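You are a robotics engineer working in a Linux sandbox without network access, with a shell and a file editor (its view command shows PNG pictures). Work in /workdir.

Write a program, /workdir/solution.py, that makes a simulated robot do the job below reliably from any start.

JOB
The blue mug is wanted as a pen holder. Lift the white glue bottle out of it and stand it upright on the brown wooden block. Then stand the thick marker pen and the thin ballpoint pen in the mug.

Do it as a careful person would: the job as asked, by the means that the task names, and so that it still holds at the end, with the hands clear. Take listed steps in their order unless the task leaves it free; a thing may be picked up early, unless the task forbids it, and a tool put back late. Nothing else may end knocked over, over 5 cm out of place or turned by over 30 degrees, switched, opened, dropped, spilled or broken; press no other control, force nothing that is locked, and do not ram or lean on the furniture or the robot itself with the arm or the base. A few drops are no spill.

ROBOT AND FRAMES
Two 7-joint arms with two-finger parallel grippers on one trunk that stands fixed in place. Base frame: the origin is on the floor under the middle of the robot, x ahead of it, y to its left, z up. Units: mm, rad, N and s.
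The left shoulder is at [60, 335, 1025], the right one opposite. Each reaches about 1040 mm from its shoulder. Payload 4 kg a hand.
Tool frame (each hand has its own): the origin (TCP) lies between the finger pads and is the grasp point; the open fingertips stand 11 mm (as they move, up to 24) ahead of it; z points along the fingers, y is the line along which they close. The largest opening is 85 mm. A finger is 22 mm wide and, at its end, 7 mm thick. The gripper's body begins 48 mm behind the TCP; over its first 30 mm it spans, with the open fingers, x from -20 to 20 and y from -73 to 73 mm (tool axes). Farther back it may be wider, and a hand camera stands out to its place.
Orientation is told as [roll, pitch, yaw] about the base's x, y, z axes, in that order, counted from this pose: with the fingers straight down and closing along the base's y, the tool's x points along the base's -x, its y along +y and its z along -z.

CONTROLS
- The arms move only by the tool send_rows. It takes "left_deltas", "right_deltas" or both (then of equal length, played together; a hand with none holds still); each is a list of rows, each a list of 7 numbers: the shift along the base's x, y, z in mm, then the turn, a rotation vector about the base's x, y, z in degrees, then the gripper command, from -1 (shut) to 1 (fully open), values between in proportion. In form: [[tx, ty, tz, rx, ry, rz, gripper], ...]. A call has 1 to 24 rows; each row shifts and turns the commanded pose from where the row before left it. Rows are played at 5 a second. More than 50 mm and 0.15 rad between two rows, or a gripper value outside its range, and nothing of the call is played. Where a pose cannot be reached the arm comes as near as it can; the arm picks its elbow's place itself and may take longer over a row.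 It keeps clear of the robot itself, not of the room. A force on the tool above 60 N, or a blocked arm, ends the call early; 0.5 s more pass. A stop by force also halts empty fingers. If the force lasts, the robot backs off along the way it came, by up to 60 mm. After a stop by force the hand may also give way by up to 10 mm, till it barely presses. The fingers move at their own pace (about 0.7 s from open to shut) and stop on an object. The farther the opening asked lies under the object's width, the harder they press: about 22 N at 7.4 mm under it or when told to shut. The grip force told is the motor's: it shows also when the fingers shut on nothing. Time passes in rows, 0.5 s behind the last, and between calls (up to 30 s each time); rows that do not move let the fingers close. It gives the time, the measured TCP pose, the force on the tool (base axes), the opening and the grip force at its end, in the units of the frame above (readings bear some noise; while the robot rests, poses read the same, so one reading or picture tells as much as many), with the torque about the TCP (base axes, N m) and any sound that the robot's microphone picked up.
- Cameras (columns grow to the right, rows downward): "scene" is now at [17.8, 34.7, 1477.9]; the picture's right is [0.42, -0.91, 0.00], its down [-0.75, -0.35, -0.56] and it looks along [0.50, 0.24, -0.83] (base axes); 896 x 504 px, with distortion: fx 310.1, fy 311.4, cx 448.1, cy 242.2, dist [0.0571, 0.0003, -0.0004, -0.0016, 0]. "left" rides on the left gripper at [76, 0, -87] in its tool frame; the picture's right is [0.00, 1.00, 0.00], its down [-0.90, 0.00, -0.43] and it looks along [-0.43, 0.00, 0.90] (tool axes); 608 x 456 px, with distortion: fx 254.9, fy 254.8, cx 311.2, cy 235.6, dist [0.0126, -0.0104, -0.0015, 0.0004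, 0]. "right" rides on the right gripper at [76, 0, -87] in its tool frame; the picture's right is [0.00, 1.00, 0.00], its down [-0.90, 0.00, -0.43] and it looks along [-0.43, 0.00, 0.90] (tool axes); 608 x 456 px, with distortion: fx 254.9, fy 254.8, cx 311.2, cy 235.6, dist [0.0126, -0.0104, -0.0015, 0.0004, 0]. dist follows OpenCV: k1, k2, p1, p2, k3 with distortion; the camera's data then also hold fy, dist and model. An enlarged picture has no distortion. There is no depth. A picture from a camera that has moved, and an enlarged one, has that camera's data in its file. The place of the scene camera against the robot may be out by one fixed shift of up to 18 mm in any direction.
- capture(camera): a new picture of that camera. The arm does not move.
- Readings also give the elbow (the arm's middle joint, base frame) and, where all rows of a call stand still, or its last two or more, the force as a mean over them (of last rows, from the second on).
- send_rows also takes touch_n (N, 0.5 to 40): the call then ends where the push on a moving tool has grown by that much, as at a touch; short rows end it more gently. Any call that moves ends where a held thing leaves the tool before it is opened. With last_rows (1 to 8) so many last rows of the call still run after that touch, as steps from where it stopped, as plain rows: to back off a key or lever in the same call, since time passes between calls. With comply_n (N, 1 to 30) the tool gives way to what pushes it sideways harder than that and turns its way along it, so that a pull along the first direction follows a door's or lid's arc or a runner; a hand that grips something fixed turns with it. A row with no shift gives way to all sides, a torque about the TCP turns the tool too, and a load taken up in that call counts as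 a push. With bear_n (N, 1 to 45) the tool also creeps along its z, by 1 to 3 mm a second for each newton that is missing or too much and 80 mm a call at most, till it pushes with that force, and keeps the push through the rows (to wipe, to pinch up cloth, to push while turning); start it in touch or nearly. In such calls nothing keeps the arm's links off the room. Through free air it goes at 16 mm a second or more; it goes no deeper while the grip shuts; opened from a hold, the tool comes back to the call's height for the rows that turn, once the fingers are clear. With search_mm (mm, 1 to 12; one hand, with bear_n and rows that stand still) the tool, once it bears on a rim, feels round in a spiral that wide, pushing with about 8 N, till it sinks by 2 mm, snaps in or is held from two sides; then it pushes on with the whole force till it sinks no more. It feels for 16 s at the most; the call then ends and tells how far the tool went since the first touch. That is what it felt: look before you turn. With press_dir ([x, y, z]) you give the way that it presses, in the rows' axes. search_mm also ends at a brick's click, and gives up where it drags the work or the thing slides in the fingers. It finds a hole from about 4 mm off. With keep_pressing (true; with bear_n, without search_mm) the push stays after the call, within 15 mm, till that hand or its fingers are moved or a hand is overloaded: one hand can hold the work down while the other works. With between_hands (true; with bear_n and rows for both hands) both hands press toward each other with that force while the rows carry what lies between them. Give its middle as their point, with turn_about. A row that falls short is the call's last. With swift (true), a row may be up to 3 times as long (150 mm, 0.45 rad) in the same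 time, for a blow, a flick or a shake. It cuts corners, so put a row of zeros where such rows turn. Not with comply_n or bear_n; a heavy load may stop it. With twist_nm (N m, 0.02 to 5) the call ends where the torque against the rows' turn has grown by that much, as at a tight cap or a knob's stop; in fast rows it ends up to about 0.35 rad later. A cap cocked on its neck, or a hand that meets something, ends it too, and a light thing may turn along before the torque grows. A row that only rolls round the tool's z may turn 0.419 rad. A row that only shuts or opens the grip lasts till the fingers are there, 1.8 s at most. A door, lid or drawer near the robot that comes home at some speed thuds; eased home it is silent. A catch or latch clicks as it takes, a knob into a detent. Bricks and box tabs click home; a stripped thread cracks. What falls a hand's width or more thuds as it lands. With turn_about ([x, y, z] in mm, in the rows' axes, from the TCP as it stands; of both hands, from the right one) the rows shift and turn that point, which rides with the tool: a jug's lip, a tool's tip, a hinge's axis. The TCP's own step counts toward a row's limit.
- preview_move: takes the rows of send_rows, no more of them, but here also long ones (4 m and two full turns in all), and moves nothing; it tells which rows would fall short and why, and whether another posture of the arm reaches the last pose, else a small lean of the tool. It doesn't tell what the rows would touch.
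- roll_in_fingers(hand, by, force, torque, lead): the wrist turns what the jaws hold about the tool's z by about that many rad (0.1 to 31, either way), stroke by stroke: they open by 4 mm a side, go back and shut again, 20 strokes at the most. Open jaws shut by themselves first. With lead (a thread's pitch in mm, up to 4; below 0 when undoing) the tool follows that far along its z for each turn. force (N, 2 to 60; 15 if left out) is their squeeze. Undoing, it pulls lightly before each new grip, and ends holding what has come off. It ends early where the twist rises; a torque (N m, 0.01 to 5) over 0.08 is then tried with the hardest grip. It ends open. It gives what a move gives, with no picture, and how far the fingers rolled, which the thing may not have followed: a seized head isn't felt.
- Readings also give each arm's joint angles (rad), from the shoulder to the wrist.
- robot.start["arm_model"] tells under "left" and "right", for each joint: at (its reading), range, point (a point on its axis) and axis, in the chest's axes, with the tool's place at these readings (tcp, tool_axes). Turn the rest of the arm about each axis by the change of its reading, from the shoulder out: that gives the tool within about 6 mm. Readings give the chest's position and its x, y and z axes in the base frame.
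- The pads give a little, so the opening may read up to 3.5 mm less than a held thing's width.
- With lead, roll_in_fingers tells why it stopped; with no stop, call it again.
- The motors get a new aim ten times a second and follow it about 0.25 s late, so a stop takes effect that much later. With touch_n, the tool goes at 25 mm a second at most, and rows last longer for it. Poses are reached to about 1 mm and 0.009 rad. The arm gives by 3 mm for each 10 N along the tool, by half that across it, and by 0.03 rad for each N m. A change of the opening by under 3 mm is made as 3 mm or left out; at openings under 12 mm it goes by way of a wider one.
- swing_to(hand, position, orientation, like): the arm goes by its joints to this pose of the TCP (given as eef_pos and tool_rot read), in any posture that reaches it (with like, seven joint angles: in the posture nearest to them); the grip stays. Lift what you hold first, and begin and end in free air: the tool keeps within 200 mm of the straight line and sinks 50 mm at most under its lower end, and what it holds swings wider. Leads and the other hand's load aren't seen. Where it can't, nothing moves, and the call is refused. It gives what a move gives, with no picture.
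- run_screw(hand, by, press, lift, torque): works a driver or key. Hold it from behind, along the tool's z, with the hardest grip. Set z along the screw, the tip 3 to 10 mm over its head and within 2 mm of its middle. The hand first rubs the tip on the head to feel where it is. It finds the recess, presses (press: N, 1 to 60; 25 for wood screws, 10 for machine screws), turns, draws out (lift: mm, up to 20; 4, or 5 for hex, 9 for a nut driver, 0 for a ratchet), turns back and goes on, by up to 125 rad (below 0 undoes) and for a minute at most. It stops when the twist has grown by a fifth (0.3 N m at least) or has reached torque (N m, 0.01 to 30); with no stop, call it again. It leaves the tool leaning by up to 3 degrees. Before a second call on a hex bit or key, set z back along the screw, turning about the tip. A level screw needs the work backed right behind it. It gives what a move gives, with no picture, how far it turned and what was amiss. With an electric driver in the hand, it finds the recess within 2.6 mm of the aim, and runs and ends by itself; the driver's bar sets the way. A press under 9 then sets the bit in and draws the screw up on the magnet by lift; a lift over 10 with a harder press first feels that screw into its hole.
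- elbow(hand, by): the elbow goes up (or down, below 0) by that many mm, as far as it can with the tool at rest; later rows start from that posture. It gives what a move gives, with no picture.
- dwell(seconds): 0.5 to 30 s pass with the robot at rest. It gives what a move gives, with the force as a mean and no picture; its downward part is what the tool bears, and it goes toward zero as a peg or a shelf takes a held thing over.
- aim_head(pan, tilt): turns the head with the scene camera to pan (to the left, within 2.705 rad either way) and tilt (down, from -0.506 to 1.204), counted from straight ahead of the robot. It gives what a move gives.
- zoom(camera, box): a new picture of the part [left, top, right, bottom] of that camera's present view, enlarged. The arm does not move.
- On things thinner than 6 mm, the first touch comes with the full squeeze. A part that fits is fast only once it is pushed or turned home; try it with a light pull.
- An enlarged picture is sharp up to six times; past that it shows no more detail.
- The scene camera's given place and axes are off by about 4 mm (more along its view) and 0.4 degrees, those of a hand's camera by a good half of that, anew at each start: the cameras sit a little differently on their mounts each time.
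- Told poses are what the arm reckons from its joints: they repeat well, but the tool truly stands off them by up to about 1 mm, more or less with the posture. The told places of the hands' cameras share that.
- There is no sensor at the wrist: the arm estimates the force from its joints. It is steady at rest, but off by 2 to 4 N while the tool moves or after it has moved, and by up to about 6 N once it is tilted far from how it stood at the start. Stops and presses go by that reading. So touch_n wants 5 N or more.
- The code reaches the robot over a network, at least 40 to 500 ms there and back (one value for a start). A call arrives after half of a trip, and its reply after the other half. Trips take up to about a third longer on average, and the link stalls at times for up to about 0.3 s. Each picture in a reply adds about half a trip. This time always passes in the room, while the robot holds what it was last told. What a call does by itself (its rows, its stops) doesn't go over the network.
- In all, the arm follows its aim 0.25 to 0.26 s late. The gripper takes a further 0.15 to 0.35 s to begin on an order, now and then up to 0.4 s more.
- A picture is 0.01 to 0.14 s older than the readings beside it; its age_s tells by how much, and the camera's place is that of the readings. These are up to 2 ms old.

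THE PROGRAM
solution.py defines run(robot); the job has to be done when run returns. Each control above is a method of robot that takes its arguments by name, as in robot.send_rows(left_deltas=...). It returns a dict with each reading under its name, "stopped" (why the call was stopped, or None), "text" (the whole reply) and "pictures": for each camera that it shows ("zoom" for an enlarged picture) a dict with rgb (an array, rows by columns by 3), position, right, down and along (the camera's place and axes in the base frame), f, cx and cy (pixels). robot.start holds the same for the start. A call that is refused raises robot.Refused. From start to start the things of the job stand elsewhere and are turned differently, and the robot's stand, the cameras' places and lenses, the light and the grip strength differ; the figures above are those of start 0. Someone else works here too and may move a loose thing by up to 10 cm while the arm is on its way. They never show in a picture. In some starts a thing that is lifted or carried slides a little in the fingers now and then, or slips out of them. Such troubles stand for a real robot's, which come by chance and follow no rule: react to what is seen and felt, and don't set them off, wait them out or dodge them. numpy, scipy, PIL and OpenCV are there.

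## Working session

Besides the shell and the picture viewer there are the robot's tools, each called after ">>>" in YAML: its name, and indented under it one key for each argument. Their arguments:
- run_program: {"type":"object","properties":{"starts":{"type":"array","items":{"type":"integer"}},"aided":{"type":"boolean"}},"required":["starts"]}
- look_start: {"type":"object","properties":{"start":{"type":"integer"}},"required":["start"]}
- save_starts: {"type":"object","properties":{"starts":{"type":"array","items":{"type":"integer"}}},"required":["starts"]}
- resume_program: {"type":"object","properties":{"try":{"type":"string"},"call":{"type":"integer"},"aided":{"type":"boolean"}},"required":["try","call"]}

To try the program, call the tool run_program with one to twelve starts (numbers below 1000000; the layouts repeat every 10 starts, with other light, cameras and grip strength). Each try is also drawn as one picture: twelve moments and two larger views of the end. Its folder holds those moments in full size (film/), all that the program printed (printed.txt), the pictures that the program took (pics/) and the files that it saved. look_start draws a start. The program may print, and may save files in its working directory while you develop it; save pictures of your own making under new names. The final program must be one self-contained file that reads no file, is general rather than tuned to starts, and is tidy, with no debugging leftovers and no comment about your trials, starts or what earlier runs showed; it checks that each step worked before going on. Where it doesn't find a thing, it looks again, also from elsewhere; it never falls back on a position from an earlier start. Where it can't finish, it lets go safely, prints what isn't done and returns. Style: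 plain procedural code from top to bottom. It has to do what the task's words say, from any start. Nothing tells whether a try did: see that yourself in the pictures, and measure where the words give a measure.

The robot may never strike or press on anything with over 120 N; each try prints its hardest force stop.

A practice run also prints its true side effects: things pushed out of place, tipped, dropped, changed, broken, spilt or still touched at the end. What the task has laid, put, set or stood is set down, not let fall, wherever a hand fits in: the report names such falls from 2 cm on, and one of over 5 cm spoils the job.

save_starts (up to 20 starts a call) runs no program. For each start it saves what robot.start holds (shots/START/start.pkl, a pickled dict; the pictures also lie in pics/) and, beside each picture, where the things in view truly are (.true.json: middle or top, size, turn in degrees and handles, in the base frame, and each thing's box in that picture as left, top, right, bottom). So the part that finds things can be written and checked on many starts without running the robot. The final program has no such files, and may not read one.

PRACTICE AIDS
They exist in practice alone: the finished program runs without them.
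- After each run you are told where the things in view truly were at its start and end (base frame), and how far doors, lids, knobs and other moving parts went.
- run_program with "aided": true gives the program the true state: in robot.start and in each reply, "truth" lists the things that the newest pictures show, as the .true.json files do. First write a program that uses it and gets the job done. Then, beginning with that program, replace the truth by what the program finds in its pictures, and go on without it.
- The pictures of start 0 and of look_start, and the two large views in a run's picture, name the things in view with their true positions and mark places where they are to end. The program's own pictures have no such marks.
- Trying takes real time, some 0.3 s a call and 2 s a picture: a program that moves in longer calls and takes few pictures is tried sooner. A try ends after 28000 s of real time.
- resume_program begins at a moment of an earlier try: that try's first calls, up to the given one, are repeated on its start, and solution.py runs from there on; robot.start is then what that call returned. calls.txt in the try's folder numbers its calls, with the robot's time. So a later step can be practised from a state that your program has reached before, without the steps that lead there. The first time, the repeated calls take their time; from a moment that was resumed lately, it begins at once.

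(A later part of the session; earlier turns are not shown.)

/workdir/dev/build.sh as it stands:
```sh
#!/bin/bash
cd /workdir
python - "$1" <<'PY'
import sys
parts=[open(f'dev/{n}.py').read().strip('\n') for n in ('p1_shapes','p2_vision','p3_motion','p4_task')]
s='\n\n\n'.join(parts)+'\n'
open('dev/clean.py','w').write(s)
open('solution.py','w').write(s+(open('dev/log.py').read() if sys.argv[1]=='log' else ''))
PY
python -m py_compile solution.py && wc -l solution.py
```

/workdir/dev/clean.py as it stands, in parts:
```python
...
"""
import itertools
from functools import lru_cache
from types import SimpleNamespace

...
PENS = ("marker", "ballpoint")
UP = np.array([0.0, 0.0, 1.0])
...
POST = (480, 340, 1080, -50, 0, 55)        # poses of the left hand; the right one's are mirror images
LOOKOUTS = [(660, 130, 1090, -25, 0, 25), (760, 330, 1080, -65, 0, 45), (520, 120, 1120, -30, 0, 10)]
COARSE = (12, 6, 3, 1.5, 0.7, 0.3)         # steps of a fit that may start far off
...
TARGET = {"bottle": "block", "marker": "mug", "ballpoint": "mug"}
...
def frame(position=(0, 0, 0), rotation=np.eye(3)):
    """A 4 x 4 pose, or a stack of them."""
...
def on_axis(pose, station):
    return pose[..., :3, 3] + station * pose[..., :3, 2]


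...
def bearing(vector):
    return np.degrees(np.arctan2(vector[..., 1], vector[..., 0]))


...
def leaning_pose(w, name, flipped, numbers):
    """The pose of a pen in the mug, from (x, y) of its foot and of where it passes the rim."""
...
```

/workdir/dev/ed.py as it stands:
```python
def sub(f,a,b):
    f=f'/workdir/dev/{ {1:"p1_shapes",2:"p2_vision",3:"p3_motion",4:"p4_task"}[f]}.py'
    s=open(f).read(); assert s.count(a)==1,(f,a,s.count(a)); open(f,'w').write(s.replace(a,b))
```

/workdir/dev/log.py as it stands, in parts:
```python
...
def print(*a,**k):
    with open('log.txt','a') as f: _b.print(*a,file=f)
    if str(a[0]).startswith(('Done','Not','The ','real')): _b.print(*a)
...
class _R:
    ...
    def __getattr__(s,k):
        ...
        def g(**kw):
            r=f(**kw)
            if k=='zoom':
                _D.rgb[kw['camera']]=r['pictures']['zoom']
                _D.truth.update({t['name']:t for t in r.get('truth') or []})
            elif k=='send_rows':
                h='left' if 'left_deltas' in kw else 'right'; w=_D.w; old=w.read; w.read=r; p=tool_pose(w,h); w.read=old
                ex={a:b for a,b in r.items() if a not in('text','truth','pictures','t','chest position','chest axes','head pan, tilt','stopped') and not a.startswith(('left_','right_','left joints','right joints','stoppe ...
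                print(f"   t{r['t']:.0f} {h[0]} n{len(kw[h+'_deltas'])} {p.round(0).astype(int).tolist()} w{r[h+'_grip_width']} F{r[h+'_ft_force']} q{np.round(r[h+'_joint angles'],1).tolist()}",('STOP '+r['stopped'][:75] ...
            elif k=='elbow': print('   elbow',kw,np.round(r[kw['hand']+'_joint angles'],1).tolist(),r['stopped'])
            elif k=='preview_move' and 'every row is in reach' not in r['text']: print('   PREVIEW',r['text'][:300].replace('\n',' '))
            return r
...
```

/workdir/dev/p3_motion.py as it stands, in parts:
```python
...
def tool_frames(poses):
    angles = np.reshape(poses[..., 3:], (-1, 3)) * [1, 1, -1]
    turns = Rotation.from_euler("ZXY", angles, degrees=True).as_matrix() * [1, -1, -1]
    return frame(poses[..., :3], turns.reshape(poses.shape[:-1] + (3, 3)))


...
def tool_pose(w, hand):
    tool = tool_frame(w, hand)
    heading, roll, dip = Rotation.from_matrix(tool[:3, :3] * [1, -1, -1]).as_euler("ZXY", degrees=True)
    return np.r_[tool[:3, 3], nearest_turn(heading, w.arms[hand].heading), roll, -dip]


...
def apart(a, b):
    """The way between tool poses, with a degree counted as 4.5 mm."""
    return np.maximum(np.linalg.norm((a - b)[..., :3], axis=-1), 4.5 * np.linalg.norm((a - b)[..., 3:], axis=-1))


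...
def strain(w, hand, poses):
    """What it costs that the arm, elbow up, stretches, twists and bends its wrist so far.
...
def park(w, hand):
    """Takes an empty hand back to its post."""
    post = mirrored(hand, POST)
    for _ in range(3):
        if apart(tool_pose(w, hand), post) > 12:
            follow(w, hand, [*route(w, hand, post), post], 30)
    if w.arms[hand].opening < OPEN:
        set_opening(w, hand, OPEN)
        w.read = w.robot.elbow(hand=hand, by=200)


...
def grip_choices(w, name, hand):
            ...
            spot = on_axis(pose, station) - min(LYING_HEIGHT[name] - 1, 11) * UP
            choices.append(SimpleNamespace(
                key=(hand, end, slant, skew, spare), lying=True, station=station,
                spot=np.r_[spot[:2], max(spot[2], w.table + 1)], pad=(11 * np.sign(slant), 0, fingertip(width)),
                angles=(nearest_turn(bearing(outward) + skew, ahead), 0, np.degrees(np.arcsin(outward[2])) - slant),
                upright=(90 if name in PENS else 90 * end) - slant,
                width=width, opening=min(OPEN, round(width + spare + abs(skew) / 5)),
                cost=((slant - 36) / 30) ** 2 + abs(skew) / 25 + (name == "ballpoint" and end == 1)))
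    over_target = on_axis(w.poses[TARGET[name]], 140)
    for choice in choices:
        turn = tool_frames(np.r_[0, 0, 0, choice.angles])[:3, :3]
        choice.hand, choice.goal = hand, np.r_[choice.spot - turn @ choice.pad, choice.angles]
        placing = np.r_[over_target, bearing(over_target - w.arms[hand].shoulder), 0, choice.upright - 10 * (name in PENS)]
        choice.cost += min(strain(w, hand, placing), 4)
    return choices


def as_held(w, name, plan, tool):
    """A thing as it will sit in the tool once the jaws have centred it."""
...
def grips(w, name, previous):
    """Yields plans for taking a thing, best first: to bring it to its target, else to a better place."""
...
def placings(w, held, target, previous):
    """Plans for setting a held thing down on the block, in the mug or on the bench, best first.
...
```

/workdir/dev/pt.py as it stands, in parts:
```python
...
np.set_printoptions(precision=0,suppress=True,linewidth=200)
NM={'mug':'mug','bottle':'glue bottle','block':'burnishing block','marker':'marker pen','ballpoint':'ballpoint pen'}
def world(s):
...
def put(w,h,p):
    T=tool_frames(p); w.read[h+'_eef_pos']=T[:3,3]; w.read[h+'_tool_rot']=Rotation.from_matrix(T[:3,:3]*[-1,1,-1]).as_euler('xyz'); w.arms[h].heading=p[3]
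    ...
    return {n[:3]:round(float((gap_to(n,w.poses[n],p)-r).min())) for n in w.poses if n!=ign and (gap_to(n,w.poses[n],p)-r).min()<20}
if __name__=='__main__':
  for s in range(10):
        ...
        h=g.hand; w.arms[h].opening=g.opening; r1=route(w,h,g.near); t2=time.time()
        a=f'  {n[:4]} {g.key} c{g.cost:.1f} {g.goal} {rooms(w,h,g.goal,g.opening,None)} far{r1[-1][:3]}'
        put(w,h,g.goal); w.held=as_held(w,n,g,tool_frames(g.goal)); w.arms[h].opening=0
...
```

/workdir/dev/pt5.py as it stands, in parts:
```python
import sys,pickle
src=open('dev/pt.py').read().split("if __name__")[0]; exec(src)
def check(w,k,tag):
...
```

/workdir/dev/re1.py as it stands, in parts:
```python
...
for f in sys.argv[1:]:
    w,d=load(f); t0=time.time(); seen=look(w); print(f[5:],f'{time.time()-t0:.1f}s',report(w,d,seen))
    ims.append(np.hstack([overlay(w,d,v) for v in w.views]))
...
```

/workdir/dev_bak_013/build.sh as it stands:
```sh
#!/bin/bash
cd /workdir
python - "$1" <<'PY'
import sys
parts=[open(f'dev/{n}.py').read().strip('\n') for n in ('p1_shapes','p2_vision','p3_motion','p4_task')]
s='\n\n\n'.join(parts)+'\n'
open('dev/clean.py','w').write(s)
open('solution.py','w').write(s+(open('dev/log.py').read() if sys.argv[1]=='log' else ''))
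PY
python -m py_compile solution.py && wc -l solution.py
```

```bash
cd /workdir; cat > dev/pt6.py <<'EOF'
exec(open('dev/pt.py').read().split("if __name__")[0])
rng=np.random.default_rng(int(sys.argv[1])); N=int(sys.argv[2]); bad=0; costs=[]
for k in range(N):
    s=k%10; w=world(s)
    w.poses['bottle']=frame(w.poses['block'][:3,3]+22*UP,w.poses['block'][:3,:3])
    mode=rng.random()<0.4
    def disk(r): a=rng.uniform(0,6.28); return r*np.sqrt(rng.random())*np.array([np.cos(a),np.sin(a)])
    low=disk(15); a=rng.uniform(0,6.28)
    high=low+0.01 if mode else 27*np.array([np.cos(a),np.sin(a)])
    if not mode and rng.random()<0.3: low=-0.9*high
    w.poses['marker']=leaning_pose(w,'marker',False,np.r_[low,high])
    t0=time.time(); g=next(grips(w,'ballpoint',None),None)
    if g is None: print(s,low,high,'NO GRIP'); bad+=1; continue
    h=g.hand; put(w,h,g.goal); w.held=as_held(w,'ballpoint',g,tool_frames(g.goal))
    ps=placings(w,w.held,'mug',None)
    if not ps: bad+=1
    print(s,low,high,g.key,f'{g.cost:.1f}',[f'{p.cost:.1f}/{p.risk:.1f}' for p in ps[:4]],np.round(ps[0].numbers) if ps else 'NONE',f'{time.time()-t0:.1f}s')
print('bad',bad,'of',N)
EOF
python dev/pt6.py 0 50
```

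```text
0 [-0.  3.] [27.  3.] ('left', -1, 36, 0, 20) 1.8 ['3.8/1.6', '4.1/2.2', '4.3/2.3', '4.8/1.8'] [-47.   3.   1. -14.  -8.  10.] 2.4s
1 [-10.  -8.] [-26.  -7.] ('left', -1, 36, 15, 20) 2.0 ['3.4/1.5', '4.6/1.6', '7.0/5.1'] [-42.  -6.  -6.   7.   5.  10.] 2.2s
2 [14.  0.] [26.  6.] ('left', -1, 36, 0, 20) 1.9 ['3.0/1.6', '3.2/1.3', '3.4/1.9', '3.6/1.5'] [  1.   5.  10. -10.  -7.   6.] 2.1s
3 [ 7. -8.] [ 7. -8.] ('left', -1, 42, 0, 20) 1.9 ['3.8/2.3', '4.8/2.4', '5.4/3.6', '5.8/2.5'] [ 43.  -1.  -4. -13.   4.   3.] 2.7s
4 [5. 1.] [-13. -24.] ('left', -1, 42, 15, 20) 2.4 ['4.2/2.2', '4.6/2.1', '4.7/2.7', '4.9/2.5'] [-19.  -2.   7.   5.  20.   3.] 2.5s
5 [-11.  10.] [27. -3.] ('left', -1, 36, 0, 20) 1.9 ['3.8/2.4', '3.9/1.5', '4.1/1.9', '4.1/2.2'] [ 23.   2.   4.  -3. -16.   3.] 2.5s
6 [-4. -9.] [18. 20.] ('left', -1, 36, 0, 20) 1.6 ['5.8/4.0', '5.9/3.3', '6.1/3.2', '8.2/2.6'] [ 40.  -4.   4. -14.  10.   1.] 2.5s
7 [-4. 10.] [ 21. -17.] ('left', -1, 36, 0, 20) 1.6 ['4.2/2.1', '4.5/2.3', '4.9/2.2', '4.9/2.9'] [-14.   1.  10. -16.  -8.   8.] 2.2s
8 [-8. -4.] [-8. -4.] ('left', -1, 36, 0, 20) 2.0 ['5.5/2.1', '5.9/3.2', '9.3/6.2', '11.3/6.8'] [-52.   1. -11.  15.   4.  10.] 3.0s
9 [-11.   9.] [-11.   9.] ('left', -1, 36, 0, 20) 1.6 ['5.0/3.1', '6.8/5.2'] [ 50.   2.  -4.  -8. -14.   5.] 2.5s
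0 [-6. 24.] [  6. -26.] ('left', -1, 36, 0, 20) 1.8 ['5.0/2.7', '5.2/2.7', '5.7/3.6', '6.3/3.8'] [ 48.  -2.  -2. -18.  -9.   6.] 2.2s
1 [8. 3.] [16. 22.] ('left', -1, 36, 0, 20) 2.0 ['3.1/1.8', '3.1/1.7', '3.5/2.1', '3.7/1.9'] [  8.   4.   9.  -8. -12.   6.] 2.0s
2 [ 20. -14.] [-22.  15.] ('left', -1, 36, 15, 20) 2.1 ['5.3/2.5', '5.6/3.6', '6.0/3.3', '8.0/4.1'] [ 52.  -2.  -3. -10. -17.   8.] 2.1s
3 [-7. -4.] [-7. -4.] ('left', -1, 42, 0, 20) 1.9 ['4.4/2.7', '5.1/3.0', '6.3/4.0'] [-36.  -5.  -4.   7.  12.   9.] 2.0s
4 [ 8. -3.] [ 8. -3.] ('left', -1, 36, 0, 20) 1.9 ['4.2/2.4', '5.3/2.6', '6.2/4.8', '7.8/3.7'] [ 44.   1.  -2. -13. -11.   4.] 2.6s
5 [ 9. -4.] [26. -8.] ('left', -1, 36, 0, 20) 1.9 ['3.2/1.3', '3.5/1.5', '3.6/1.7', '3.6/1.4'] [ -2.   4.  10. -12.  -8.  10.] 2.3s
6 [-11. -10.] [26. -9.] ('left', -1, 36, 0, 20) 1.6 ['3.4/1.6', '3.9/2.5', '3.9/2.7', '4.1/2.1'] [39. -1.  2. -4. 17.  5.] 2.5s
7 [-11.   0.] [  6. -26.] ('left', -1, 36, 0, 20) 1.6 ['3.8/1.9', '4.0/2.2', '4.2/3.0', '5.2/3.8'] [-44.  -3.   0.  16.  -3.   7.] 2.5s
8 [ -4. -14.] [20. 18.] ('left', -1, 36, 0, 20) 2.0 ['4.4/2.7', '4.8/2.7', '5.3/2.3', '6.0/2.4'] [43. -3. -1. -7. 13.  4.] 2.3s
9 [ 2. -0.] [ 18. -20.] ('left', -1, 36, 0, 20) 1.6 ['4.1/1.8', '4.2/1.9', '4.5/2.0', '5.1/2.7'] [-43.   1.  -3. -16.   3.   9.] 2.2s
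0 [ 9. 12.] [ 21. -17.] ('left', -1, 36, 0, 20) 1.8 ['3.8/2.0', '3.9/1.8', '4.0/1.3', '4.5/1.5'] [ 45.   0.  -3. -12. -10.   4.] 2.5s
1 [-22.  11.] [ 24. -13.] ('left', -1, 36, 0, 20) 2.0 ['4.9/2.6', '4.9/3.1', '5.6/2.8', '5.9/3.0'] [-14.  -0.   7. -14. -16.   6.] 2.4s
2 [-14.   5.] [26.  7.] ('left', -1, 36, 0, 20) 1.9 ['3.9/1.9', '4.0/2.8', '5.0/2.8', '5.3/2.6'] [ 38.   1.   1.  -4. -18.   5.] 2.1s
3 [13.  2.] [27.  3.] ('left', -1, 42, 0, 20) 1.9 ['2.6/1.0', '2.7/1.2', '2.8/1.1', '2.9/1.3'] [-31.   5.   7.  -9.  -2.   9.] 2.3s
4 [-13.  20.] [ 15. -23.] ('left', -1, 36, 0, 20) 1.9 ['5.2/3.3', '5.8/3.3', '5.9/3.1', '5.9/3.3'] [ 44.   1.  -2. -13. -11.   4.] 2.4s
5 [-13.   6.] [-13.   6.] ('left', -1, 36, 0, 20) 1.9 ['5.9/3.4', '7.1/4.8'] [ 52.   3.  -8.   4. -14.   8.] 2.0s
6 [ 1. 14.] [ 1. 14.] ('left', -1, 36, 0, 20) 1.6 ['3.3/1.9', '3.8/2.0', '4.0/2.6', '5.5/3.3'] [33.  8. -0. -5. -8.  9.] 2.3s
7 [-3. 11.] [-3. 11.] ('left', -1, 36, 0, 20) 1.6 ['4.2/2.3', '4.7/2.3', '6.1/4.6'] [ 44.   1.  -2. -13. -11.   4.] 2.6s
8 [-7. -3.] [-23.  14.] ('left', -1, 36, 15, 20) 2.0 ['4.0/1.8', '4.9/2.3', '6.9/5.4', '8.2/2.7'] [ 35.   2.   0.   2. -17.  10.] 2.3s
9 [ 9. -2.] [-26.  -9.] ('left', -1, 36, 15, 20) 2.3 ['4.8/2.7', '5.0/3.2', '7.1/3.3', '9.2/4.6'] [-45.  -0.  -1.  -9.  16.   3.] 2.3s
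0 [-20.  13.] [ 23. -15.] ('left', -1, 36, 0, 20) 1.8 ['5.1/2.4', '5.1/3.6', '5.9/2.4', '5.9/2.9'] [-42.   1.   3. -14. -16.   9.] 2.1s
1 [-12.   7.] [27.  2.] ('left', -1, 36, 0, 20) 2.0 ['4.0/2.4', '4.2/2.8', '4.8/1.9', '5.5/2.6'] [-42.   5.   3.  -0. -13.   9.] 1.8s
2 [-5. -6.] [-5. -6.] ('left', -1, 36, 0, 20) 1.9 ['4.7/3.0', '4.8/2.4', '7.8/6.1', '9.2/5.4'] [-39.  -8.  -2.   6.  10.  10.] 2.3s
3 [10. 10.] [25. 10.] ('left', -1, 42, 0, 20) 1.9 ['2.5/1.0', '2.7/1.8', '2.8/0.9', '3.3/1.8'] [-9.  4. 10. -9. -7. 10.] 2.3s
4 [-15.   1.] [  4. -27.] ('left', -1, 36, 0, 20) 1.9 ['2.8/1.7', '3.4/1.3', '4.3/3.4', '4.4/1.6'] [-32.  -6.   5.   9.   5.   7.] 2.4s
5 [  9. -11.] [  9. -11.] ('left', -1, 36, 0, 20) 1.9 ['3.8/1.9', '3.9/1.7', '5.3/3.0', '5.6/2.5'] [-49.   1.  -6.   2.  12.   6.] 2.7s
6 [ 8. -0.] [ 8. -0.] ('left', -1, 36, 0, 20) 1.6 ['4.0/2.4', '4.5/2.6', '5.3/3.7', '8.6/6.1'] [ 36.   4.  -1. -12. -10.   5.] 2.7s
7 [  5. -11.] [26. -7.] ('left', -1, 36, 0, 20) 1.6 ['3.6/1.7', '4.0/1.7', '4.0/2.1', '4.1/2.3'] [39. -2. -1. -4. 16.  6.] 2.2s
8 [ 5. -6.] [17. 21.] ('left', -1, 36, 0, 20) 2.0 ['4.3/2.2', '4.3/2.4', '4.6/2.3', '5.4/2.9'] [ 29.   5.   3. -16. -11.   4.] 2.4s
9 [5. 8.] [ 23. -14.] ('left', -1, 36, 0, 20) 1.6 ['3.4/1.8', '3.9/2.1', '4.1/2.2', '4.3/2.0'] [ 23.   6.   6.  -9. -11.   8.] 2.2s
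0 [24.  4.] [-27.  -4.] ('right', 1, 36, 0, 20) 2.4 ['4.7/2.1', '5.0/2.4', '5.8/3.2', '7.4/5.5'] [ 36.   1.  -1.   6. -19.  10.] 2.6s
1 [-1. -1.] [  4. -27.] ('left', -1, 36, 0, 20) 2.0 ['4.4/2.6', '5.1/2.3', '5.2/2.7', '5.3/2.7'] [37. -1.  1.  2. 16.  4.] 2.0s
2 [11. 21.] [-13. -24.] ('left', -1, 36, 15, 20) 2.1 ['5.0/2.5', '6.0/3.2', '6.4/4.4', '6.6/4.0'] [ 34.  -5.   5. -19.   8.   8.] 2.0s
3 [-12.  -9.] [24. 12.] ('left', -1, 42, 0, 20) 1.9 ['4.3/1.9', '5.1/3.1', '5.3/3.3', '7.0/5.8'] [ 36.  -1.   2. -14.  14.   7.] 1.9s
4 [4. 8.] [25. 10.] ('left', -1, 36, 0, 20) 1.9 ['3.1/1.5', '3.4/2.0', '3.5/1.5', '3.5/1.8'] [-44.   6.   6. -12.  -2.   9.] 2.2s
5 [-11.   9.] [-11.   9.] ('left', -1, 36, 0, 20) 1.9 ['5.3/3.5', '6.5/5.2', '8.3/5.5'] [ 51.   1.  -5.  -6. -14.   4.] 2.5s
6 [-17. -17.] [19. 19.] ('left', -1, 36, 0, 20) 1.6 ['4.9/3.4', '5.1/2.1', '5.4/2.7', '7.0/3.6'] [ 29.   3.   2.  14. -11.   4.] 2.1s
7 [ 8. -9.] [ 8. -9.] ('left', -1, 36, 0, 20) 1.6 ['4.0/2.4', '5.0/2.8', '5.0/1.6', '5.6/2.3'] [ 44.  -3.  -2. -14.   4.   4.] 2.1s
8 [-4. -7.] [-4. -7.] ('left', -1, 36, 0, 20) 2.0 ['4.7/2.7', '4.8/2.5', '5.7/2.8', '9.8/5.9'] [-31.  -5.  -2.   4.  16.  10.] 2.2s
9 [-13.  -1.] [23. 15.] ('left', -1, 36, 0, 20) 1.6 ['3.6/1.9', '3.8/2.5', '5.4/3.3', '5.5/4.0'] [ 36.   2.   4.   8. -14.   9.] 1.9s
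bad 0 of 50
```

```bash
cd /workdir; cat dev/ed.py; python - <<'EOF'
import sys; sys.path.insert(0,'dev')
from ed import sub
sub(1,'''LOOKOUTS = [''','''POST_JOINTS = [-0.8, 0.2, -0.2, 2.0, -1.0, 1.2, 2.1]  # elbow up, with room to turn in every joint
LOOKOUTS = [''')
sub(3,'''    """Takes an empty hand back to its post."""''','''    """Takes an empty hand back to its post, and its arm to the usual posture there."""''')
sub(3,'''        w.read = w.robot.elbow(hand=hand, by=200)
''','''    if apart(tool_pose(w, hand), post) <= 12 and np.abs(np.subtract(w.read[hand + "_joint angles"], POST_JOINTS)).max() > 1:
        with suppress(w.robot.Refused):
            w.read = w.robot.swing_to(hand=hand, position=w.read[hand + "_eef_pos"],
                                      orientation=w.read[hand + "_tool_rot"], like=POST_JOINTS)
''')
sub(1,'''import itertools
''','''import itertools
from contextlib import suppress
''')
s=open('dev/log.py').read()
s=s.replace("""            r=f(**kw)
""","""            try: r=f(**kw)
            except s.Refused as e:
                print('   REFUSED',k,str(e)[:300]); raise
""").replace("elif k=='elbow': print('   elbow',kw,","elif k in('elbow','swing_to'): print('   SWING',k,kw['hand'],")
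open('dev/log.py','w').write(s)
EOF
grep -n "elbow" dev/p[1-4]*.py | head; grep -h "   elbow" runs/02[3-7]_*/log.txt | cut -c1-100 | sort | uniq -c | sort -rn | head -50; grep -h -B1 "   elbow" runs/02[3-7]_*/log.txt | grep "^   t" | sed 's/.*q\[/[/' | sort | uniq -c | sort -rn | head -50
```

```text
def sub(f,a,b):
    f=f'/workdir/dev/{ {1:"p1_shapes",2:"p2_vision",3:"p3_motion",4:"p4_task"}[f]}.py'
    s=open(f).read(); assert s.count(a)==1,(f,a,s.count(a)); open(f,'w').write(s.replace(a,b))
dev/p1_shapes.py:30:POST_JOINTS = [-0.8, 0.2, -0.2, 2.0, -1.0, 1.2, 2.1]  # elbow up, with room to turn in every joint
dev/p2_vision.py:37:            joints = [w.arms[hand].shoulder, np.array(w.read[hand + "_elbow"]), on_axis(tool, -w.arms[hand].hand)]
dev/p3_motion.py:110:    """What it costs that the arm, elbow up, stretches, twists and bends its wrist so far.
dev/p4_task.py:180:        shoulder, elbow, wrist, tcp = carry(chest, np.array(model["point"][1::2] + [model["tcp"]]))
dev/p4_task.py:181:        upper, fore, length = np.linalg.norm([elbow - shoulder, wrist - elbow, tcp - wrist], axis=1)
      7    elbow {'hand': 'right', 'by': 200} [-1.2, 0.2, -0.6, 2.0, -1.0, 1.1, 2.0] None
      7    elbow {'hand': 'left', 'by': 200} [-1.2, 0.2, -0.6, 2.0, -1.0, 1.1, 2.0] None
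      5    elbow {'hand': 'left', 'by': 200} [-1.3, 0.2, -0.7, 2.0, -1.0, 1.1, 2.0] None
      4    elbow {'hand': 'left', 'by': 200} [-1.3, 0.3, -0.8, 2.0, -0.9, 1.0, 2.0] None
      3    elbow {'hand': 'right', 'by': 200} [-1.1, 0.2, -0.5, 2.0, -1.0, 1.1, 2.0] None
      3    elbow {'hand': 'right', 'by': 200} [-0.8, 0.2, -0.2, 2.0, -1.0, 1.2, 2.1] None
      3    elbow {'hand': 'right', 'by': 200} [-0.6, 0.2, 0.0, 2.0, -1.1, 1.2, 2.1] None
      3    elbow {'hand': 'left', 'by': 200} [1.4, -0.4, 1.8, 2.0, -0.7, 0.9, 1.8] None
      3    elbow {'hand': 'left', 'by': 200} [-0.7, 0.2, 0.0, 2.0, -1.1, 1.2, 2.1] None
      2    elbow {'hand': 'right', 'by': 200} [-1.3, 0.3, -0.8, 2.0, -0.9, 1.1, 2.0] None
      2    elbow {'hand': 'right', 'by': 200} [-1.0, 0.2, -0.4, 2.0, -1.0, 1.1, 2.1] None
      2    elbow {'hand': 'right', 'by': 200} [-0.9, 0.2, -0.2, 2.0, -1.0, 1.2, 2.1] None
      2    elbow {'hand': 'right', 'by': 200} [-0.6, 0.2, 0.1, 2.0, -1.1, 1.2, 2.1] None
      2    elbow {'hand': 'right', 'by': 200} [-0.5, 0.2, 0.2, 2.0, -1.1, 1.3, 2.1] None
      2    elbow {'hand': 'right', 'by': 200} [-0.4, 0.2, 0.3, 2.0, -1.1, 1.3, 2.1] None
      2    elbow {'hand': 'left', 'by': 200} [1.5, -0.3, 2.1, 2.0, -0.9, 1.0, 1.9] None
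      2    elbow {'hand': 'left', 'by': 200} [-1.4, 0.3, -0.9, 2.0, -0.9, 1.0, 1.9] None
      2    elbow {'hand': 'left', 'by': 200} [-1.2, 0.2, -0.7, 2.0, -1.0, 1.1, 2.0] None
      2    elbow {'hand': 'left', 'by': 200} [-1.0, 0.2, -0.4, 2.0, -1.0, 1.1, 2.0] None
      2    elbow {'hand': 'left', 'by': 200} [-0.9, 0.2, -0.3, 2.0, -1.0, 1.2, 2.0] None
      2    elbow {'hand': 'left', 'by': 200} [-0.9, 0.2, -0.2, 2.0, -1.0, 1.2, 2.1] None
      2    elbow {'hand': 'left', 'by': 200} [-0.8, 0.2, -0.1, 2.0, -1.1, 1.2, 2.1] None
      2    elbow {'hand': 'left', 'by': 200} [-0.7, 0.2, -0.1, 2.0, -1.1, 1.2, 2.1] None
      2    elbow {'hand': 'left', 'by': 200} [-0.7, 0.2, -0.0, 2.0, -1.1, 1.2, 2.1] None
      2    elbow {'hand': 'left', 'by': 200} [-0.6, 0.2, 0.1, 2.0, -1.1, 1.2, 2.1] None
      1    elbow {'hand': 'right', 'by': 200} [-1.4, 0.3, -0.8, 2.0, -0.9, 1.0, 2.0] None
      1    elbow {'hand': 'right', 'by': 200} [-1.3, 0.2, -0.7, 2.0, -1.0, 1.1, 2.0] None
      1    elbow {'hand': 'right', 'by': 200} [-1.3, 0.2, -0.7, 2.0, -0.9, 1.1, 2.0] None
      1    elbow {'hand': 'right', 'by': 200} [-1.1, 0.2, -0.6, 2.0, -1.0, 1.1, 2.0] None
      1    elbow {'hand': 'right', 'by': 200} [-1.0, 0.2, -0.4, 2.0, -1.0, 1.1, 2.0] None
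      1    elbow {'hand': 'right', 'by': 200} [-0.9, 0.2, -0.3, 2.0, -1.0, 1.2, 2.1] None
      1    elbow {'hand': 'right', 'by': 200} [-0.7, 0.2, -0.0, 2.0, -1.1, 1.2, 2.1] None
      1    elbow {'hand': 'right', 'by': 200} [-0.2, 0.2, 0.5, 2.0, -1.1, 1.3, 2.1] None
      1    elbow {'hand': 'left', 'by': 200} [1.8, -0.2, 2.4, 2.0, -0.9, 1.1, 2.0] None
      1    elbow {'hand': 'left', 'by': 200} [1.6, -0.3, 2.1, 2.0, -0.9, 1.0, 2.0] None
      1    elbow {'hand': 'left', 'by': 200} [1.5, -0.3, 2.0, 2.0, -0.9, 1.0, 1.9] None
      1    elbow {'hand': 'left', 'by': 200} [1.5, -0.3, 2.0, 2.0, -0.8, 1.0, 1.9] None
      1    elbow {'hand': 'left', 'by': 200} [1.4, -0.9, 1.3, 2.0, 0.2, 0.7, 0.9] None
      1    elbow {'hand': 'left', 'by': 200} [1.4, -0.4, 1.8, 2.0, -0.7, 0.8, 1.7] None
      1    elbow {'hand': 'left', 'by': 200} [-1.4, 0.3, -0.9, 2.0, -0.9, 1.0, 2.0] None
      1    elbow {'hand': 'left', 'by': 200} [-1.3, 0.3, -0.8, 2.0, -0.9, 1.1, 2.0] None
      1    elbow {'hand': 'left', 'by': 200} [-1.3, 0.2, -0.8, 2.0, -0.9, 1.1, 2.0] None
      1    elbow {'hand': 'left', 'by': 200} [-1.3, 0.2, -0.7, 2.0, -0.9, 1.1, 2.0] None
      1    elbow {'hand': 'left', 'by': 200} [-1.1, 0.2, -0.5, 2.0, -1.0, 1.1, 2.0] None
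      1    elbow {'hand': 'left', 'by': 200} [-1.1, 0.2, -0.4, 2.0, -1.0, 1.1, 2.0] None
      1    elbow {'hand': 'left', 'by': 200} [-1.0, 0.2, -0.4, 2.0, -1.0, 1.2, 2.0] None
      1    elbow {'hand': 'left', 'by': 200} [-0.9, 0.2, -0.3, 2.0, -1.0, 1.2, 2.1] None
      1    elbow {'hand': 'left', 'by': 200} [-0.8, 0.2, -0.1, 2.0, -1.0, 1.2, 2.1] None
      1    elbow {'hand': 'left', 'by': 200} [-0.5, 0.2, 0.2, 2.0, -1.1, 1.3, 2.1] None
      1    elbow {'hand': 'left', 'by': 200} [-0.5, 0.2, 0.2, 2.0, -1.1, 1.2, 2.1] None
      6 [-1.2, 0.2, -0.6, 2.0, -1.0, 1.1, 2.0]  
      5 [-1.4, 0.3, -0.9, 2.0, -0.9, 1.0, 1.9]  
      4 [1.5, -1.1, 1.2, 2.0, 0.5, 0.7, 0.5]  
      4 [-0.6, 0.2, 0.1, 2.0, -1.1, 1.2, 2.1]  
      3 [1.5, -1.1, 1.2, 2.0, 0.6, 0.8, 0.4]  
      3 [-1.1, 0.2, -0.5, 2.0, -1.0, 1.1, 2.0]  
      3 [-0.7, 0.2, 0.0, 2.0, -1.1, 1.2, 2.1]  
      3 [-0.7, 0.2, -0.0, 2.0, -1.1, 1.2, 2.1]  
      3 [-0.6, 0.2, 0.0, 2.0, -1.1, 1.2, 2.1]  
      3 [-0.5, 0.2, 0.2, 2.0, -1.1, 1.3, 2.1]  
      3 [-0.4, 0.2, 0.3, 2.0, -1.1, 1.3, 2.1]  
      2 [-1.7, 0.7, -1.5, 2.0, -0.3, 0.7, 1.4]  
      2 [-1.7, 0.6, -1.5, 2.0, -0.4, 0.7, 1.5]  
      2 [-1.7, 0.5, -1.4, 2.0, -0.6, 0.8, 1.6]  
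      2 [-1.6, 0.4, -1.3, 2.0, -0.7, 0.8, 1.8]  
      2 [-1.6, 0.4, -1.2, 2.0, -0.7, 0.9, 1.8]  
      2 [-1.5, 0.3, -1.0, 2.0, -0.9, 1.0, 1.9]  
      2 [-1.4, 0.3, -0.9, 2.0, -0.9, 1.0, 2.0]  
      2 [-1.4, 0.3, -0.8, 2.0, -0.9, 1.0, 2.0]  
      2 [-1.3, 0.2, -0.7, 2.0, -1.0, 1.1, 2.0]  
      2 [-1.3, 0.2, -0.7, 2.0, -0.9, 1.1, 2.0]  
      2 [-1.2, 0.2, -0.7, 2.0, -1.0, 1.1, 2.0]  
      2 [-1.0, 0.2, -0.4, 2.0, -1.0, 1.1, 2.1]  
      2 [-1.0, 0.2, -0.4, 2.0, -1.0, 1.1, 2.0]  
      2 [-0.9, 0.2, -0.3, 2.0, -1.0, 1.2, 2.1]  
      2 [-0.9, 0.2, -0.3, 2.0, -1.0, 1.2, 2.0]  
      2 [-0.9, 0.2, -0.2, 2.0, -1.0, 1.2, 2.1]  
      2 [-0.8, 0.2, -0.2, 2.0, -1.0, 1.2, 2.1]  
      2 [-0.8, 0.2, -0.1, 2.0, -1.1, 1.2, 2.1]  
      2 [-0.7, 0.2, -0.1, 2.0, -1.1, 1.2, 2.1]  
      1 [1.7, -1.4, 0.9, 2.0, 1.0, 1.1, 0.0]  
      1 [1.6, -1.1, 1.1, 2.0, 0.7, 0.8, 0.4]  
      1 [1.5, -1.1, 1.2, 2.0, 0.6, 0.8, 0.5]  
      1 [1.4, -0.4, 1.8, 2.0, -0.7, 0.9, 1.8]  
      1 [-1.7, 0.8, -1.6, 2.0, -0.1, 0.7, 1.2]  
      1 [-1.7, 0.7, -1.6, 2.0, -0.2, 0.7, 1.3]  
      1 [-1.7, 0.6, -1.5, 2.0, -0.4, 0.7, 1.4]  
      1 [-1.6, 0.8, -1.7, 2.0, 0.0, 0.7, 1.0]  
      1 [-1.6, 0.5, -1.4, 2.0, -0.6, 0.8, 1.7]  
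      1 [-1.6, 0.5, -1.3, 2.0, -0.6, 0.8, 1.7]  
      1 [-1.6, 0.4, -1.2, 2.0, -0.8, 0.9, 1.8]  
      1 [-1.5, 0.4, -1.1, 2.0, -0.8, 0.9, 1.8]  
      1 [-1.5, 0.3, -1.1, 2.0, -0.8, 0.9, 1.9]  
      1 [-1.3, 0.3, -0.8, 2.0, -0.9, 1.1, 2.0]  
      1 [-1.1, 0.2, -0.6, 2.0, -1.0, 1.1, 2.0]  
      1 [-0.8, 0.2, -0.1, 2.0, -1.0, 1.2, 2.1]  
      1 [-0.5, 0.2, 0.2, 2.0, -1.1, 1.2, 2.1]  
      1 [-0.2, 0.2, 0.6, 2.0, -1.1, 1.3, 2.1]  
      1 [-0.2, 0.2, 0.5, 2.0, -1.1, 1.3, 2.1]  
```

```bash
cd /workdir; grep -B6 -h -E "elbow \{'hand': '(left|right)', 'by': 200\} \[1\." runs/02[3-7]_*/log.txt | cut -c1-130 | head -90; python - <<'EOF'
exec(open('dev/pt.py').read().split("if __name__")[0])
w=world(0); print(w.arms)
EOF
```

```text
   t149 r n12 [796, 118, 900, 56, -5, 51] w16.8 F[5.5, 1.3, -0.9] q[0.2, 1.1, -0.5, 1.0, -0.1, 0.3, 0.8]  
LOOK11 tb765.1 cpu1.6  | mug m0.86 s1.4 | bot UNSEEN m0.48 s0.2 | blo UNSEEN m0.77 s0.2 | mar held m0.13 s0.5 @[809, 128, 839] y-6
   grip foot [-92.    0.   90.3] top [16.7  0.  10.2] axis [-46.1   0.   34. ]
   t154 r n1 [796, 118, 900, 56, -5, 51] w29.6 F[5.5, 1.2, -0.7] q[0.2, 1.1, -0.5, 1.0, -0.1, 0.3, 0.8]  
   t156 r n10 [781, 99, 949, 56, -5, 51] w29.6 F[4.7, 0.9, -0.5] q[0.2, 1.0, -0.5, 1.1, -0.1, 0.3, 0.8]  
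   t157 l n1 [480, 341, 1081, -50, 0, 55] w85.2 F[-0.6, 2.9, -1.8] q[1.4, -0.4, 1.8, 2.0, -0.7, 0.9, 1.8]  
   elbow {'hand': 'left', 'by': 200} [1.8, -0.2, 2.4, 2.0, -0.9, 1.1, 2.0] None
--
   t236 l n24 [698, 235, 792, 116, 0, -33] w8.8 F[0.0, 2.0, 2.3] q[2.5, -1.2, 2.1, 1.4, 0.7, 0.7, -2.4] STOP stopped in row 22 (le
   t237 l n1 [698, 235, 792, 116, 0, -33] w21.2 F[-0.3, 2.1, 1.0] q[2.5, -1.2, 2.1, 1.4, 0.7, 0.7, -2.4]  
   t240 l n10 [691, 249, 845, 116, 0, -33] w21.2 F[-0.3, 1.3, -1.9] q[2.4, -1.2, 2.0, 1.4, 0.7, 0.8, -2.4]  
   t246 l n24 [531, 318, 1022, -10, 0, 34] w21.2 F[2.0, 1.6, -0.7] q[2.0, -0.8, 1.3, 2.1, 1.2, 1.0, -0.9]  
   t248 l n7 [479, 341, 1080, -50, 0, 55] w21.2 F[-0.1, 2.3, -1.3] q[1.7, -1.4, 0.9, 2.0, 1.0, 1.1, 0.0]  
   t250 l n1 [480, 341, 1080, -50, 0, 55] w85.2 F[0.1, 3.1, -0.7] q[1.7, -1.4, 0.9, 2.0, 1.0, 1.1, 0.0]  
   elbow {'hand': 'left', 'by': 200} [1.4, -0.9, 1.3, 2.0, 0.2, 0.7, 0.9] None
--
   t308 l n24 [699, 234, 793, 117, 0, -34] w8.8 F[0.1, 1.4, 2.7] q[2.7, -1.0, 2.5, 1.4, -0.0, 0.6, -1.9] STOP stopped in row 20 (l
   t309 l n1 [699, 234, 793, 117, 0, -34] w20.8 F[-0.3, 1.4, 1.7] q[2.7, -1.0, 2.5, 1.4, -0.0, 0.6, -1.9]  
   t312 l n10 [691, 248, 846, 116, 0, -34] w20.8 F[-0.3, 1.0, -1.8] q[2.6, -1.0, 2.5, 1.4, -0.0, 0.7, -1.9]  
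   t318 l n24 [531, 318, 1024, -10, 0, 33] w20.8 F[1.1, 0.7, -0.5] q[1.8, -0.3, 1.7, 2.1, 0.4, 0.5, -0.2]  
   t320 l n7 [480, 340, 1079, -50, 0, 55] w20.8 F[0.4, 2.7, -3.5] q[1.5, -1.1, 1.2, 2.0, 0.5, 0.7, 0.5]  
   t322 l n1 [480, 340, 1079, -50, 0, 56] w85.2 F[-0.4, 2.6, -1.5] q[1.5, -1.1, 1.2, 2.0, 0.5, 0.7, 0.5]  
   elbow {'hand': 'left', 'by': 200} [1.5, -0.3, 2.0, 2.0, -0.9, 1.0, 1.9] None
--
   t379 l n24 [699, 234, 793, 117, 0, -34] w8.8 F[-0.8, 2.3, 1.9] q[2.7, -1.1, 2.5, 1.4, 0.0, 0.6, -1.9] STOP stopped in row 21 (l
   t380 l n1 [699, 234, 793, 116, 0, -33] w20.8 F[-0.9, 2.0, 1.1] q[2.7, -1.1, 2.5, 1.4, 0.0, 0.6, -1.9]  
   t383 l n10 [692, 248, 847, 116, 0, -33] w20.8 F[-0.9, 2.0, -2.8] q[2.6, -1.0, 2.4, 1.4, 0.0, 0.7, -1.9]  
   t389 l n24 [531, 318, 1024, -10, 0, 33] w20.8 F[2.0, 0.9, 0.0] q[1.8, -0.3, 1.7, 2.1, 0.4, 0.5, -0.2]  
   t391 l n7 [480, 340, 1080, -50, 0, 55] w20.8 F[1.2, 2.7, -2.8] q[1.5, -1.1, 1.2, 2.0, 0.6, 0.8, 0.5]  
   t393 l n1 [480, 340, 1080, -50, 0, 55] w85.2 F[0.8, 2.9, -2.1] q[1.5, -1.1, 1.2, 2.0, 0.6, 0.8, 0.5]  
   elbow {'hand': 'left', 'by': 200} [1.5, -0.3, 2.0, 2.0, -0.8, 1.0, 1.9] None
--
   t448 l n24 [698, 234, 793, 116, 0, -33] w8.8 F[-0.4, 2.9, 1.3] q[2.7, -1.0, 2.5, 1.4, 0.0, 0.6, -1.9] STOP stopped in row 21 (l
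   t449 l n1 [698, 235, 793, 116, 0, -33] w20.8 F[-0.4, 2.8, 0.3] q[2.7, -1.0, 2.5, 1.4, 0.0, 0.6, -1.9]  
   t452 l n10 [691, 249, 847, 117, 0, -33] w20.8 F[-0.6, 1.5, -3.2] q[2.6, -1.0, 2.5, 1.4, -0.0, 0.7, -1.9]  
   t458 l n24 [531, 316, 1024, -10, 0, 34] w20.8 F[2.7, 0.6, -0.8] q[1.8, -0.3, 1.7, 2.1, 0.4, 0.5, -0.2]  
   t460 l n7 [480, 340, 1080, -50, 0, 55] w20.8 F[0.6, 2.1, -2.7] q[1.5, -1.1, 1.2, 2.0, 0.5, 0.7, 0.5]  
   t462 l n1 [480, 340, 1080, -50, 0, 55] w85.2 F[0.8, 2.2, -2.5] q[1.5, -1.1, 1.2, 2.0, 0.5, 0.7, 0.5]  
   elbow {'hand': 'left', 'by': 200} [1.5, -0.3, 2.1, 2.0, -0.9, 1.0, 1.9] None
--
   t521 l n24 [698, 234, 793, 117, 0, -33] w8.8 F[-0.5, 1.8, 0.5] q[2.6, -1.1, 2.5, 1.4, 0.1, 0.6, -1.9] STOP stopped in row 22 (l
   t522 l n1 [698, 234, 793, 117, 0, -33] w20.8 F[-0.6, 1.8, -0.3] q[2.6, -1.1, 2.5, 1.4, 0.1, 0.6, -1.9]  
   t525 l n10 [691, 248, 846, 117, 0, -33] w20.8 F[0.0, 1.3, -1.1] q[2.6, -1.0, 2.4, 1.4, 0.0, 0.7, -1.9]  
   t531 l n24 [530, 318, 1024, -10, 0, 34] w20.8 F[1.8, 0.3, -0.6] q[1.8, -0.3, 1.6, 2.1, 0.5, 0.5, -0.3]  
   t533 l n7 [480, 341, 1080, -50, 0, 55] w20.8 F[0.3, 1.5, -2.2] q[1.5, -1.1, 1.2, 2.0, 0.6, 0.8, 0.4]  
   t535 l n1 [480, 341, 1080, -50, 0, 55] w85.2 F[0.4, 1.6, -1.8] q[1.5, -1.1, 1.2, 2.0, 0.6, 0.8, 0.4]  
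   elbow {'hand': 'left', 'by': 200} [1.4, -0.4, 1.8, 2.0, -0.7, 0.9, 1.8] None
--
   t592 l n24 [698, 234, 793, 117, 0, -33] w8.8 F[-0.3, 1.1, 2.7] q[2.6, -1.1, 2.5, 1.4, 0.1, 0.6, -1.9] STOP stopped in row 21 (l
   t594 l n1 [698, 234, 793, 117, 0, -33] w20.8 F[-0.4, 0.9, 1.5] q[2.6, -1.1, 2.5, 1.4, 0.1, 0.6, -1.9]  
   t597 l n10 [691, 248, 846, 117, 0, -33] w20.8 F[0.0, 1.0, -2.8] q[2.6, -1.0, 2.4, 1.4, 0.0, 0.7, -1.9]  
   t602 l n24 [531, 317, 1024, -10, 0, 34] w20.8 F[1.6, 0.9, -1.1] q[1.8, -0.3, 1.7, 2.1, 0.5, 0.5, -0.3]  
   t605 l n7 [480, 340, 1080, -50, 0, 55] w20.8 F[0.9, 1.6, -2.5] q[1.5, -1.1, 1.2, 2.0, 0.6, 0.8, 0.4]  
   t606 l n1 [480, 340, 1080, -50, 0, 55] w85.2 F[1.4, 2.3, -2.5] q[1.5, -1.1, 1.2, 2.0, 0.6, 0.8, 0.4]  
   elbow {'hand': 'left', 'by': 200} [1.4, -0.4, 1.8, 2.0, -0.7, 0.9, 1.8] None
--
   t664 l n24 [698, 234, 792, 116, 0, -34] w8.8 F[-0.7, 1.0, 1.7] q[2.7, -1.1, 2.5, 1.4, -0.0, 0.6, -1.8] STOP stopped in row 23 (
   t666 l n1 [698, 234, 792, 116, 0, -33] w20.8 F[0.3, 2.2, -0.6] q[2.7, -1.1, 2.5, 1.4, -0.0, 0.6, -1.9]  
   t668 l n10 [690, 248, 845, 116, 0, -34] w20.8 F[0.2, 1.8, -3.2] q[2.6, -1.0, 2.5, 1.4, -0.0, 0.7, -1.9]  
   t674 l n24 [531, 318, 1023, -10, 0, 33] w20.8 F[1.2, 0.1, -0.7] q[1.8, -0.3, 1.7, 2.1, 0.4, 0.5, -0.2]  
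   t676 l n7 [480, 340, 1079, -50, 0, 55] w20.8 F[1.6, 1.8, -2.5] q[1.5, -1.1, 1.2, 2.0, 0.5, 0.7, 0.5]  
   t678 l n1 [480, 340, 1080, -50, 0, 55] w84.8 F[-0.2, 2.2, -1.7] q[1.5, -1.1, 1.2, 2.0, 0.5, 0.7, 0.5]  
   elbow {'hand': 'left', 'by': 200} [1.5, -0.3, 2.1, 2.0, -0.9, 1.0, 1.9] None
--
   t735 l n24 [698, 234, 793, 116, 0, -33] w8.8 F[0.8, 2.7, 2.0] q[2.6, -1.1, 2.4, 1.4, 0.1, 0.6, -1.9] STOP stopped in row 22 (le
   t736 l n1 [698, 234, 793, 116, 0, -33] w20.8 F[0.8, 2.5, 1.0] q[2.6, -1.1, 2.4, 1.4, 0.1, 0.6, -1.9]  
   t739 l n10 [691, 248, 846, 116, 0, -33] w20.8 F[0.6, 0.6, -1.9] q[2.6, -1.0, 2.4, 1.4, 0.0, 0.7, -1.9]  
   t745 l n24 [531, 319, 1024, -10, 0, 34] w20.8 F[1.9, 1.2, -1.6] q[1.8, -0.3, 1.6, 2.1, 0.5, 0.5, -0.3]  
   t747 l n7 [480, 340, 1080, -50, 0, 55] w20.8 F[1.2, 1.4, -2.5] q[1.5, -1.1, 1.2, 2.0, 0.6, 0.8, 0.4]  
   t749 l n1 [480, 340, 1080, -50, 0, 55] w85.2 F[1.2, 1.4, -2.3] q[1.5, -1.1, 1.2, 2.0, 0.6, 0.8, 0.4]  
   elbow {'hand': 'left', 'by': 200} [1.4, -0.4, 1.8, 2.0, -0.7, 0.9, 1.8] None
--
   t807 l n24 [699, 235, 793, 116, 0, -33] w8.8 F[-0.9, 2.3, 0.5] q[2.7, -1.0, 2.5, 1.4, -0.0, 0.6, -1.8] STOP stopped in row 22 (
   t808 l n1 [698, 235, 793, 116, 0, -33] w20.8 F[-0.7, 2.5, -0.3] q[2.7, -1.0, 2.5, 1.4, -0.0, 0.6, -1.8]  
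   t811 l n10 [692, 249, 846, 116, 0, -33] w20.8 F[-1.1, 2.5, -1.6] q[2.6, -1.0, 2.5, 1.4, -0.0, 0.7, -1.9]  
   t817 l n24 [531, 318, 1023, -10, 0, 34] w20.8 F[2.0, -0.1, -0.9] q[1.8, -0.3, 1.7, 2.1, 0.4, 0.5, -0.2]  
   t820 l n7 [481, 340, 1081, -50, 0, 55] w20.8 F[-0.4, 3.2, -2.9] q[1.5, -1.1, 1.2, 2.0, 0.5, 0.7, 0.5]  
   t822 l n1 [480, 340, 1081, -50, 0, 55] w84.8 F[1.3, 3.5, -3.0] q[1.5, -1.1, 1.2, 2.0, 0.5, 0.7, 0.5]  
   elbow {'hand': 'left', 'by': 200} [1.6, -0.3, 2.1, 2.0, -0.9, 1.0, 2.0] None
--
   t879 l n24 [698, 234, 793, 116, 0, -34] w8.8 F[-0.4, 3.0, 1.3] q[2.6, -1.1, 2.4, 1.4, 0.1, 0.6, -1.9] STOP stopped in row 22 (l
   t880 l n1 [699, 234, 793, 116, 0, -33] w20.8 F[0.3, 2.3, -0.9] q[2.6, -1.1, 2.4, 1.4, 0.1, 0.6, -1.9]  
   t883 l n10 [692, 248, 847, 116, 0, -34] w20.8 F[0.4, 1.5, -3.8] q[2.6, -1.0, 2.4, 1.4, 0.1, 0.7, -1.9]  
   t889 l n24 [531, 319, 1023, -10, 0, 34] w20.8 F[0.8, 0.1, -1.3] q[1.8, -0.3, 1.6, 2.1, 0.6, 0.5, -0.4]  
   t892 l n7 [480, 338, 1080, -50, 0, 55] w20.8 F[-0.2, 3.3, -0.2] q[1.6, -1.1, 1.1, 2.0, 0.7, 0.8, 0.4]  
   t894 l n1 [480, 338, 1080, -50, 0, 55] w85.2 F[-0.2, 3.3, -0.3] q[1.6, -1.1, 1.1, 2.0, 0.7, 0.8, 0.4]  
   elbow {'hand': 'left', 'by': 200} [1.4, -0.4, 1.8, 2.0, -0.7, 0.8, 1.7] None
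{'left': namespace(shoulder=array([  60.,  335., 1025.]), upper=np.float64(420.7445785158478), fore=np.float64(314.44405536138277), hand=np.float64(309.50027463639964), heading=np.float64(-50.0), opening=85), 'right': namespace(shoulder=array([  60., -335., 1025.]), upper=np.float64(420.7994542331147), fore=np.float64(314.4578094992344), hand=np.float64(309.50029079147436), heading=np.float64(50.0), opening=85)}
```

```bash
cd /workdir; python - <<'EOF'
import sys; sys.path.insert(0,'dev')
from ed import sub
sub(3,'''    if apart(tool_pose(w, hand), post) <= 12 and np.abs(np.subtract(w.read[hand + "_joint angles"], POST_JOINTS)).max() > 1:
''','''        w.read = w.robot.elbow(hand=hand, by=200)
    astray = np.abs(w.read[hand + "_joint angles"] - POST_JOINTS).max() > 1.2
    if astray and apart(tool_pose(w, hand), post) <= 12:
''')
sub(1,'''POST_JOINTS = [-0.8, 0.2, -0.2, 2.0, -1.0, 1.2, 2.1]  # elbow up, with room to turn in every joint
''','''POST_JOINTS = np.array([-0.8, 0.2, -0.2, 2.0, -1.0, 1.2, 2.1])  # elbow up, with room to turn in every joint
''')
sub(3,"like=POST_JOINTS)","like=POST_JOINTS.tolist())")
sub(3,'''        placing = np.r_[over_target, bearing(over_target - w.arms[hand].shoulder), 0, choice.upright - 10 * (name in PENS)]
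        choice.cost += min(strain(w, hand, placing), 4)
''','''        choice.cost += min(strain(w, hand, np.r_[over_target, facing, 0, choice.upright - 10 * (name in PENS)]), 4)
''')
sub(3,'''    over_target = on_axis(w.poses[TARGET[name]], 140)
''','''    over_target = on_axis(w.poses[TARGET[name]], 140)
    facing = bearing(over_target - w.arms[hand].shoulder)
''')
EOF
bash dev/build.sh log
```

```text
1335 solution.py
```

>>> run_program:
  starts: [108]

```text
start 108: the program ran to its end; ended at 256 s after 128 calls; force stops 0; side effects: none; picture: runs/028_start108/film.png
truly, at the start (base frame, mm): glue bottle middle [820.0, 120.0, 859.0], turned -90.0 degrees; burnishing block middle [918.0, -76.0, 776.0], turned 91.0 degrees; marker pen middle [652.0, 195.0, 774.0], turned 74.0 degrees; mug middle [820.0, 102.0, 812.0], turned -90.0 degrees; ballpoint pen middle [720.0, -40.0, 769.0], turned -90.0 degrees
truly, at the end (base frame, mm): glue bottle middle [913.0, -76.0, 874.0], turned -88.0 degrees; burnishing block middle [918.0, -76.0, 776.0], turned 91.0 degrees; marker pen middle [842.0, 117.0, 839.0], turned 162.0 degrees; mug middle [820.0, 102.0, 812.0], turned -90.0 degrees; ballpoint pen middle [821.0, 122.0, 821.0], turned -143.0 degrees; scrubbing brush middle [757.0, -210.0, 802.0], turned 0.0 degrees
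truly, parts that move: desk lamp switch slides from 0 (shut) to 2 (open) mm: -0 at the start, -0 to -0 on the way, -0 at the end
Done: the glue bottle stands on the block, and both pens stand in the mug.
real 212 cpu 46
```

```bash
cd /workdir; cut -c1-200 runs/028_start108/log.txt | grep -E "SWING|REFUSED|PREVIEW|NO PLAN|^   t[0-9] |^   t1[0-9] "; grep -c . runs/028_start108/log.txt
```

```text
   t6 l n22 [480, 342, 1081, -50, 0, 55] w85.2 F[0.5, 1.1, -0.8] q[1.4, -0.4, 1.8, 2.0, -0.7, 0.9, 1.8]  
   t12 r n22 [481, -339, 1079, 50, 0, 55] w85.2 F[5.6, 0.9, -0.6] q[-0.2, 0.2, 0.6, 2.0, -1.1, 1.3, 2.1]  
   SWING swing_to left [-0.8, 0.2, -0.1, 2.0, -1.0, 1.2, 2.1] None
   SWING elbow right [-0.4, 0.2, 0.3, 2.0, -1.1, 1.3, 2.1] None
   SWING elbow left [-1.3, 0.3, -0.8, 2.0, -0.9, 1.0, 2.0] None
   SWING elbow left [-1.1, 0.2, -0.5, 2.0, -1.0, 1.1, 2.0] None
111
```

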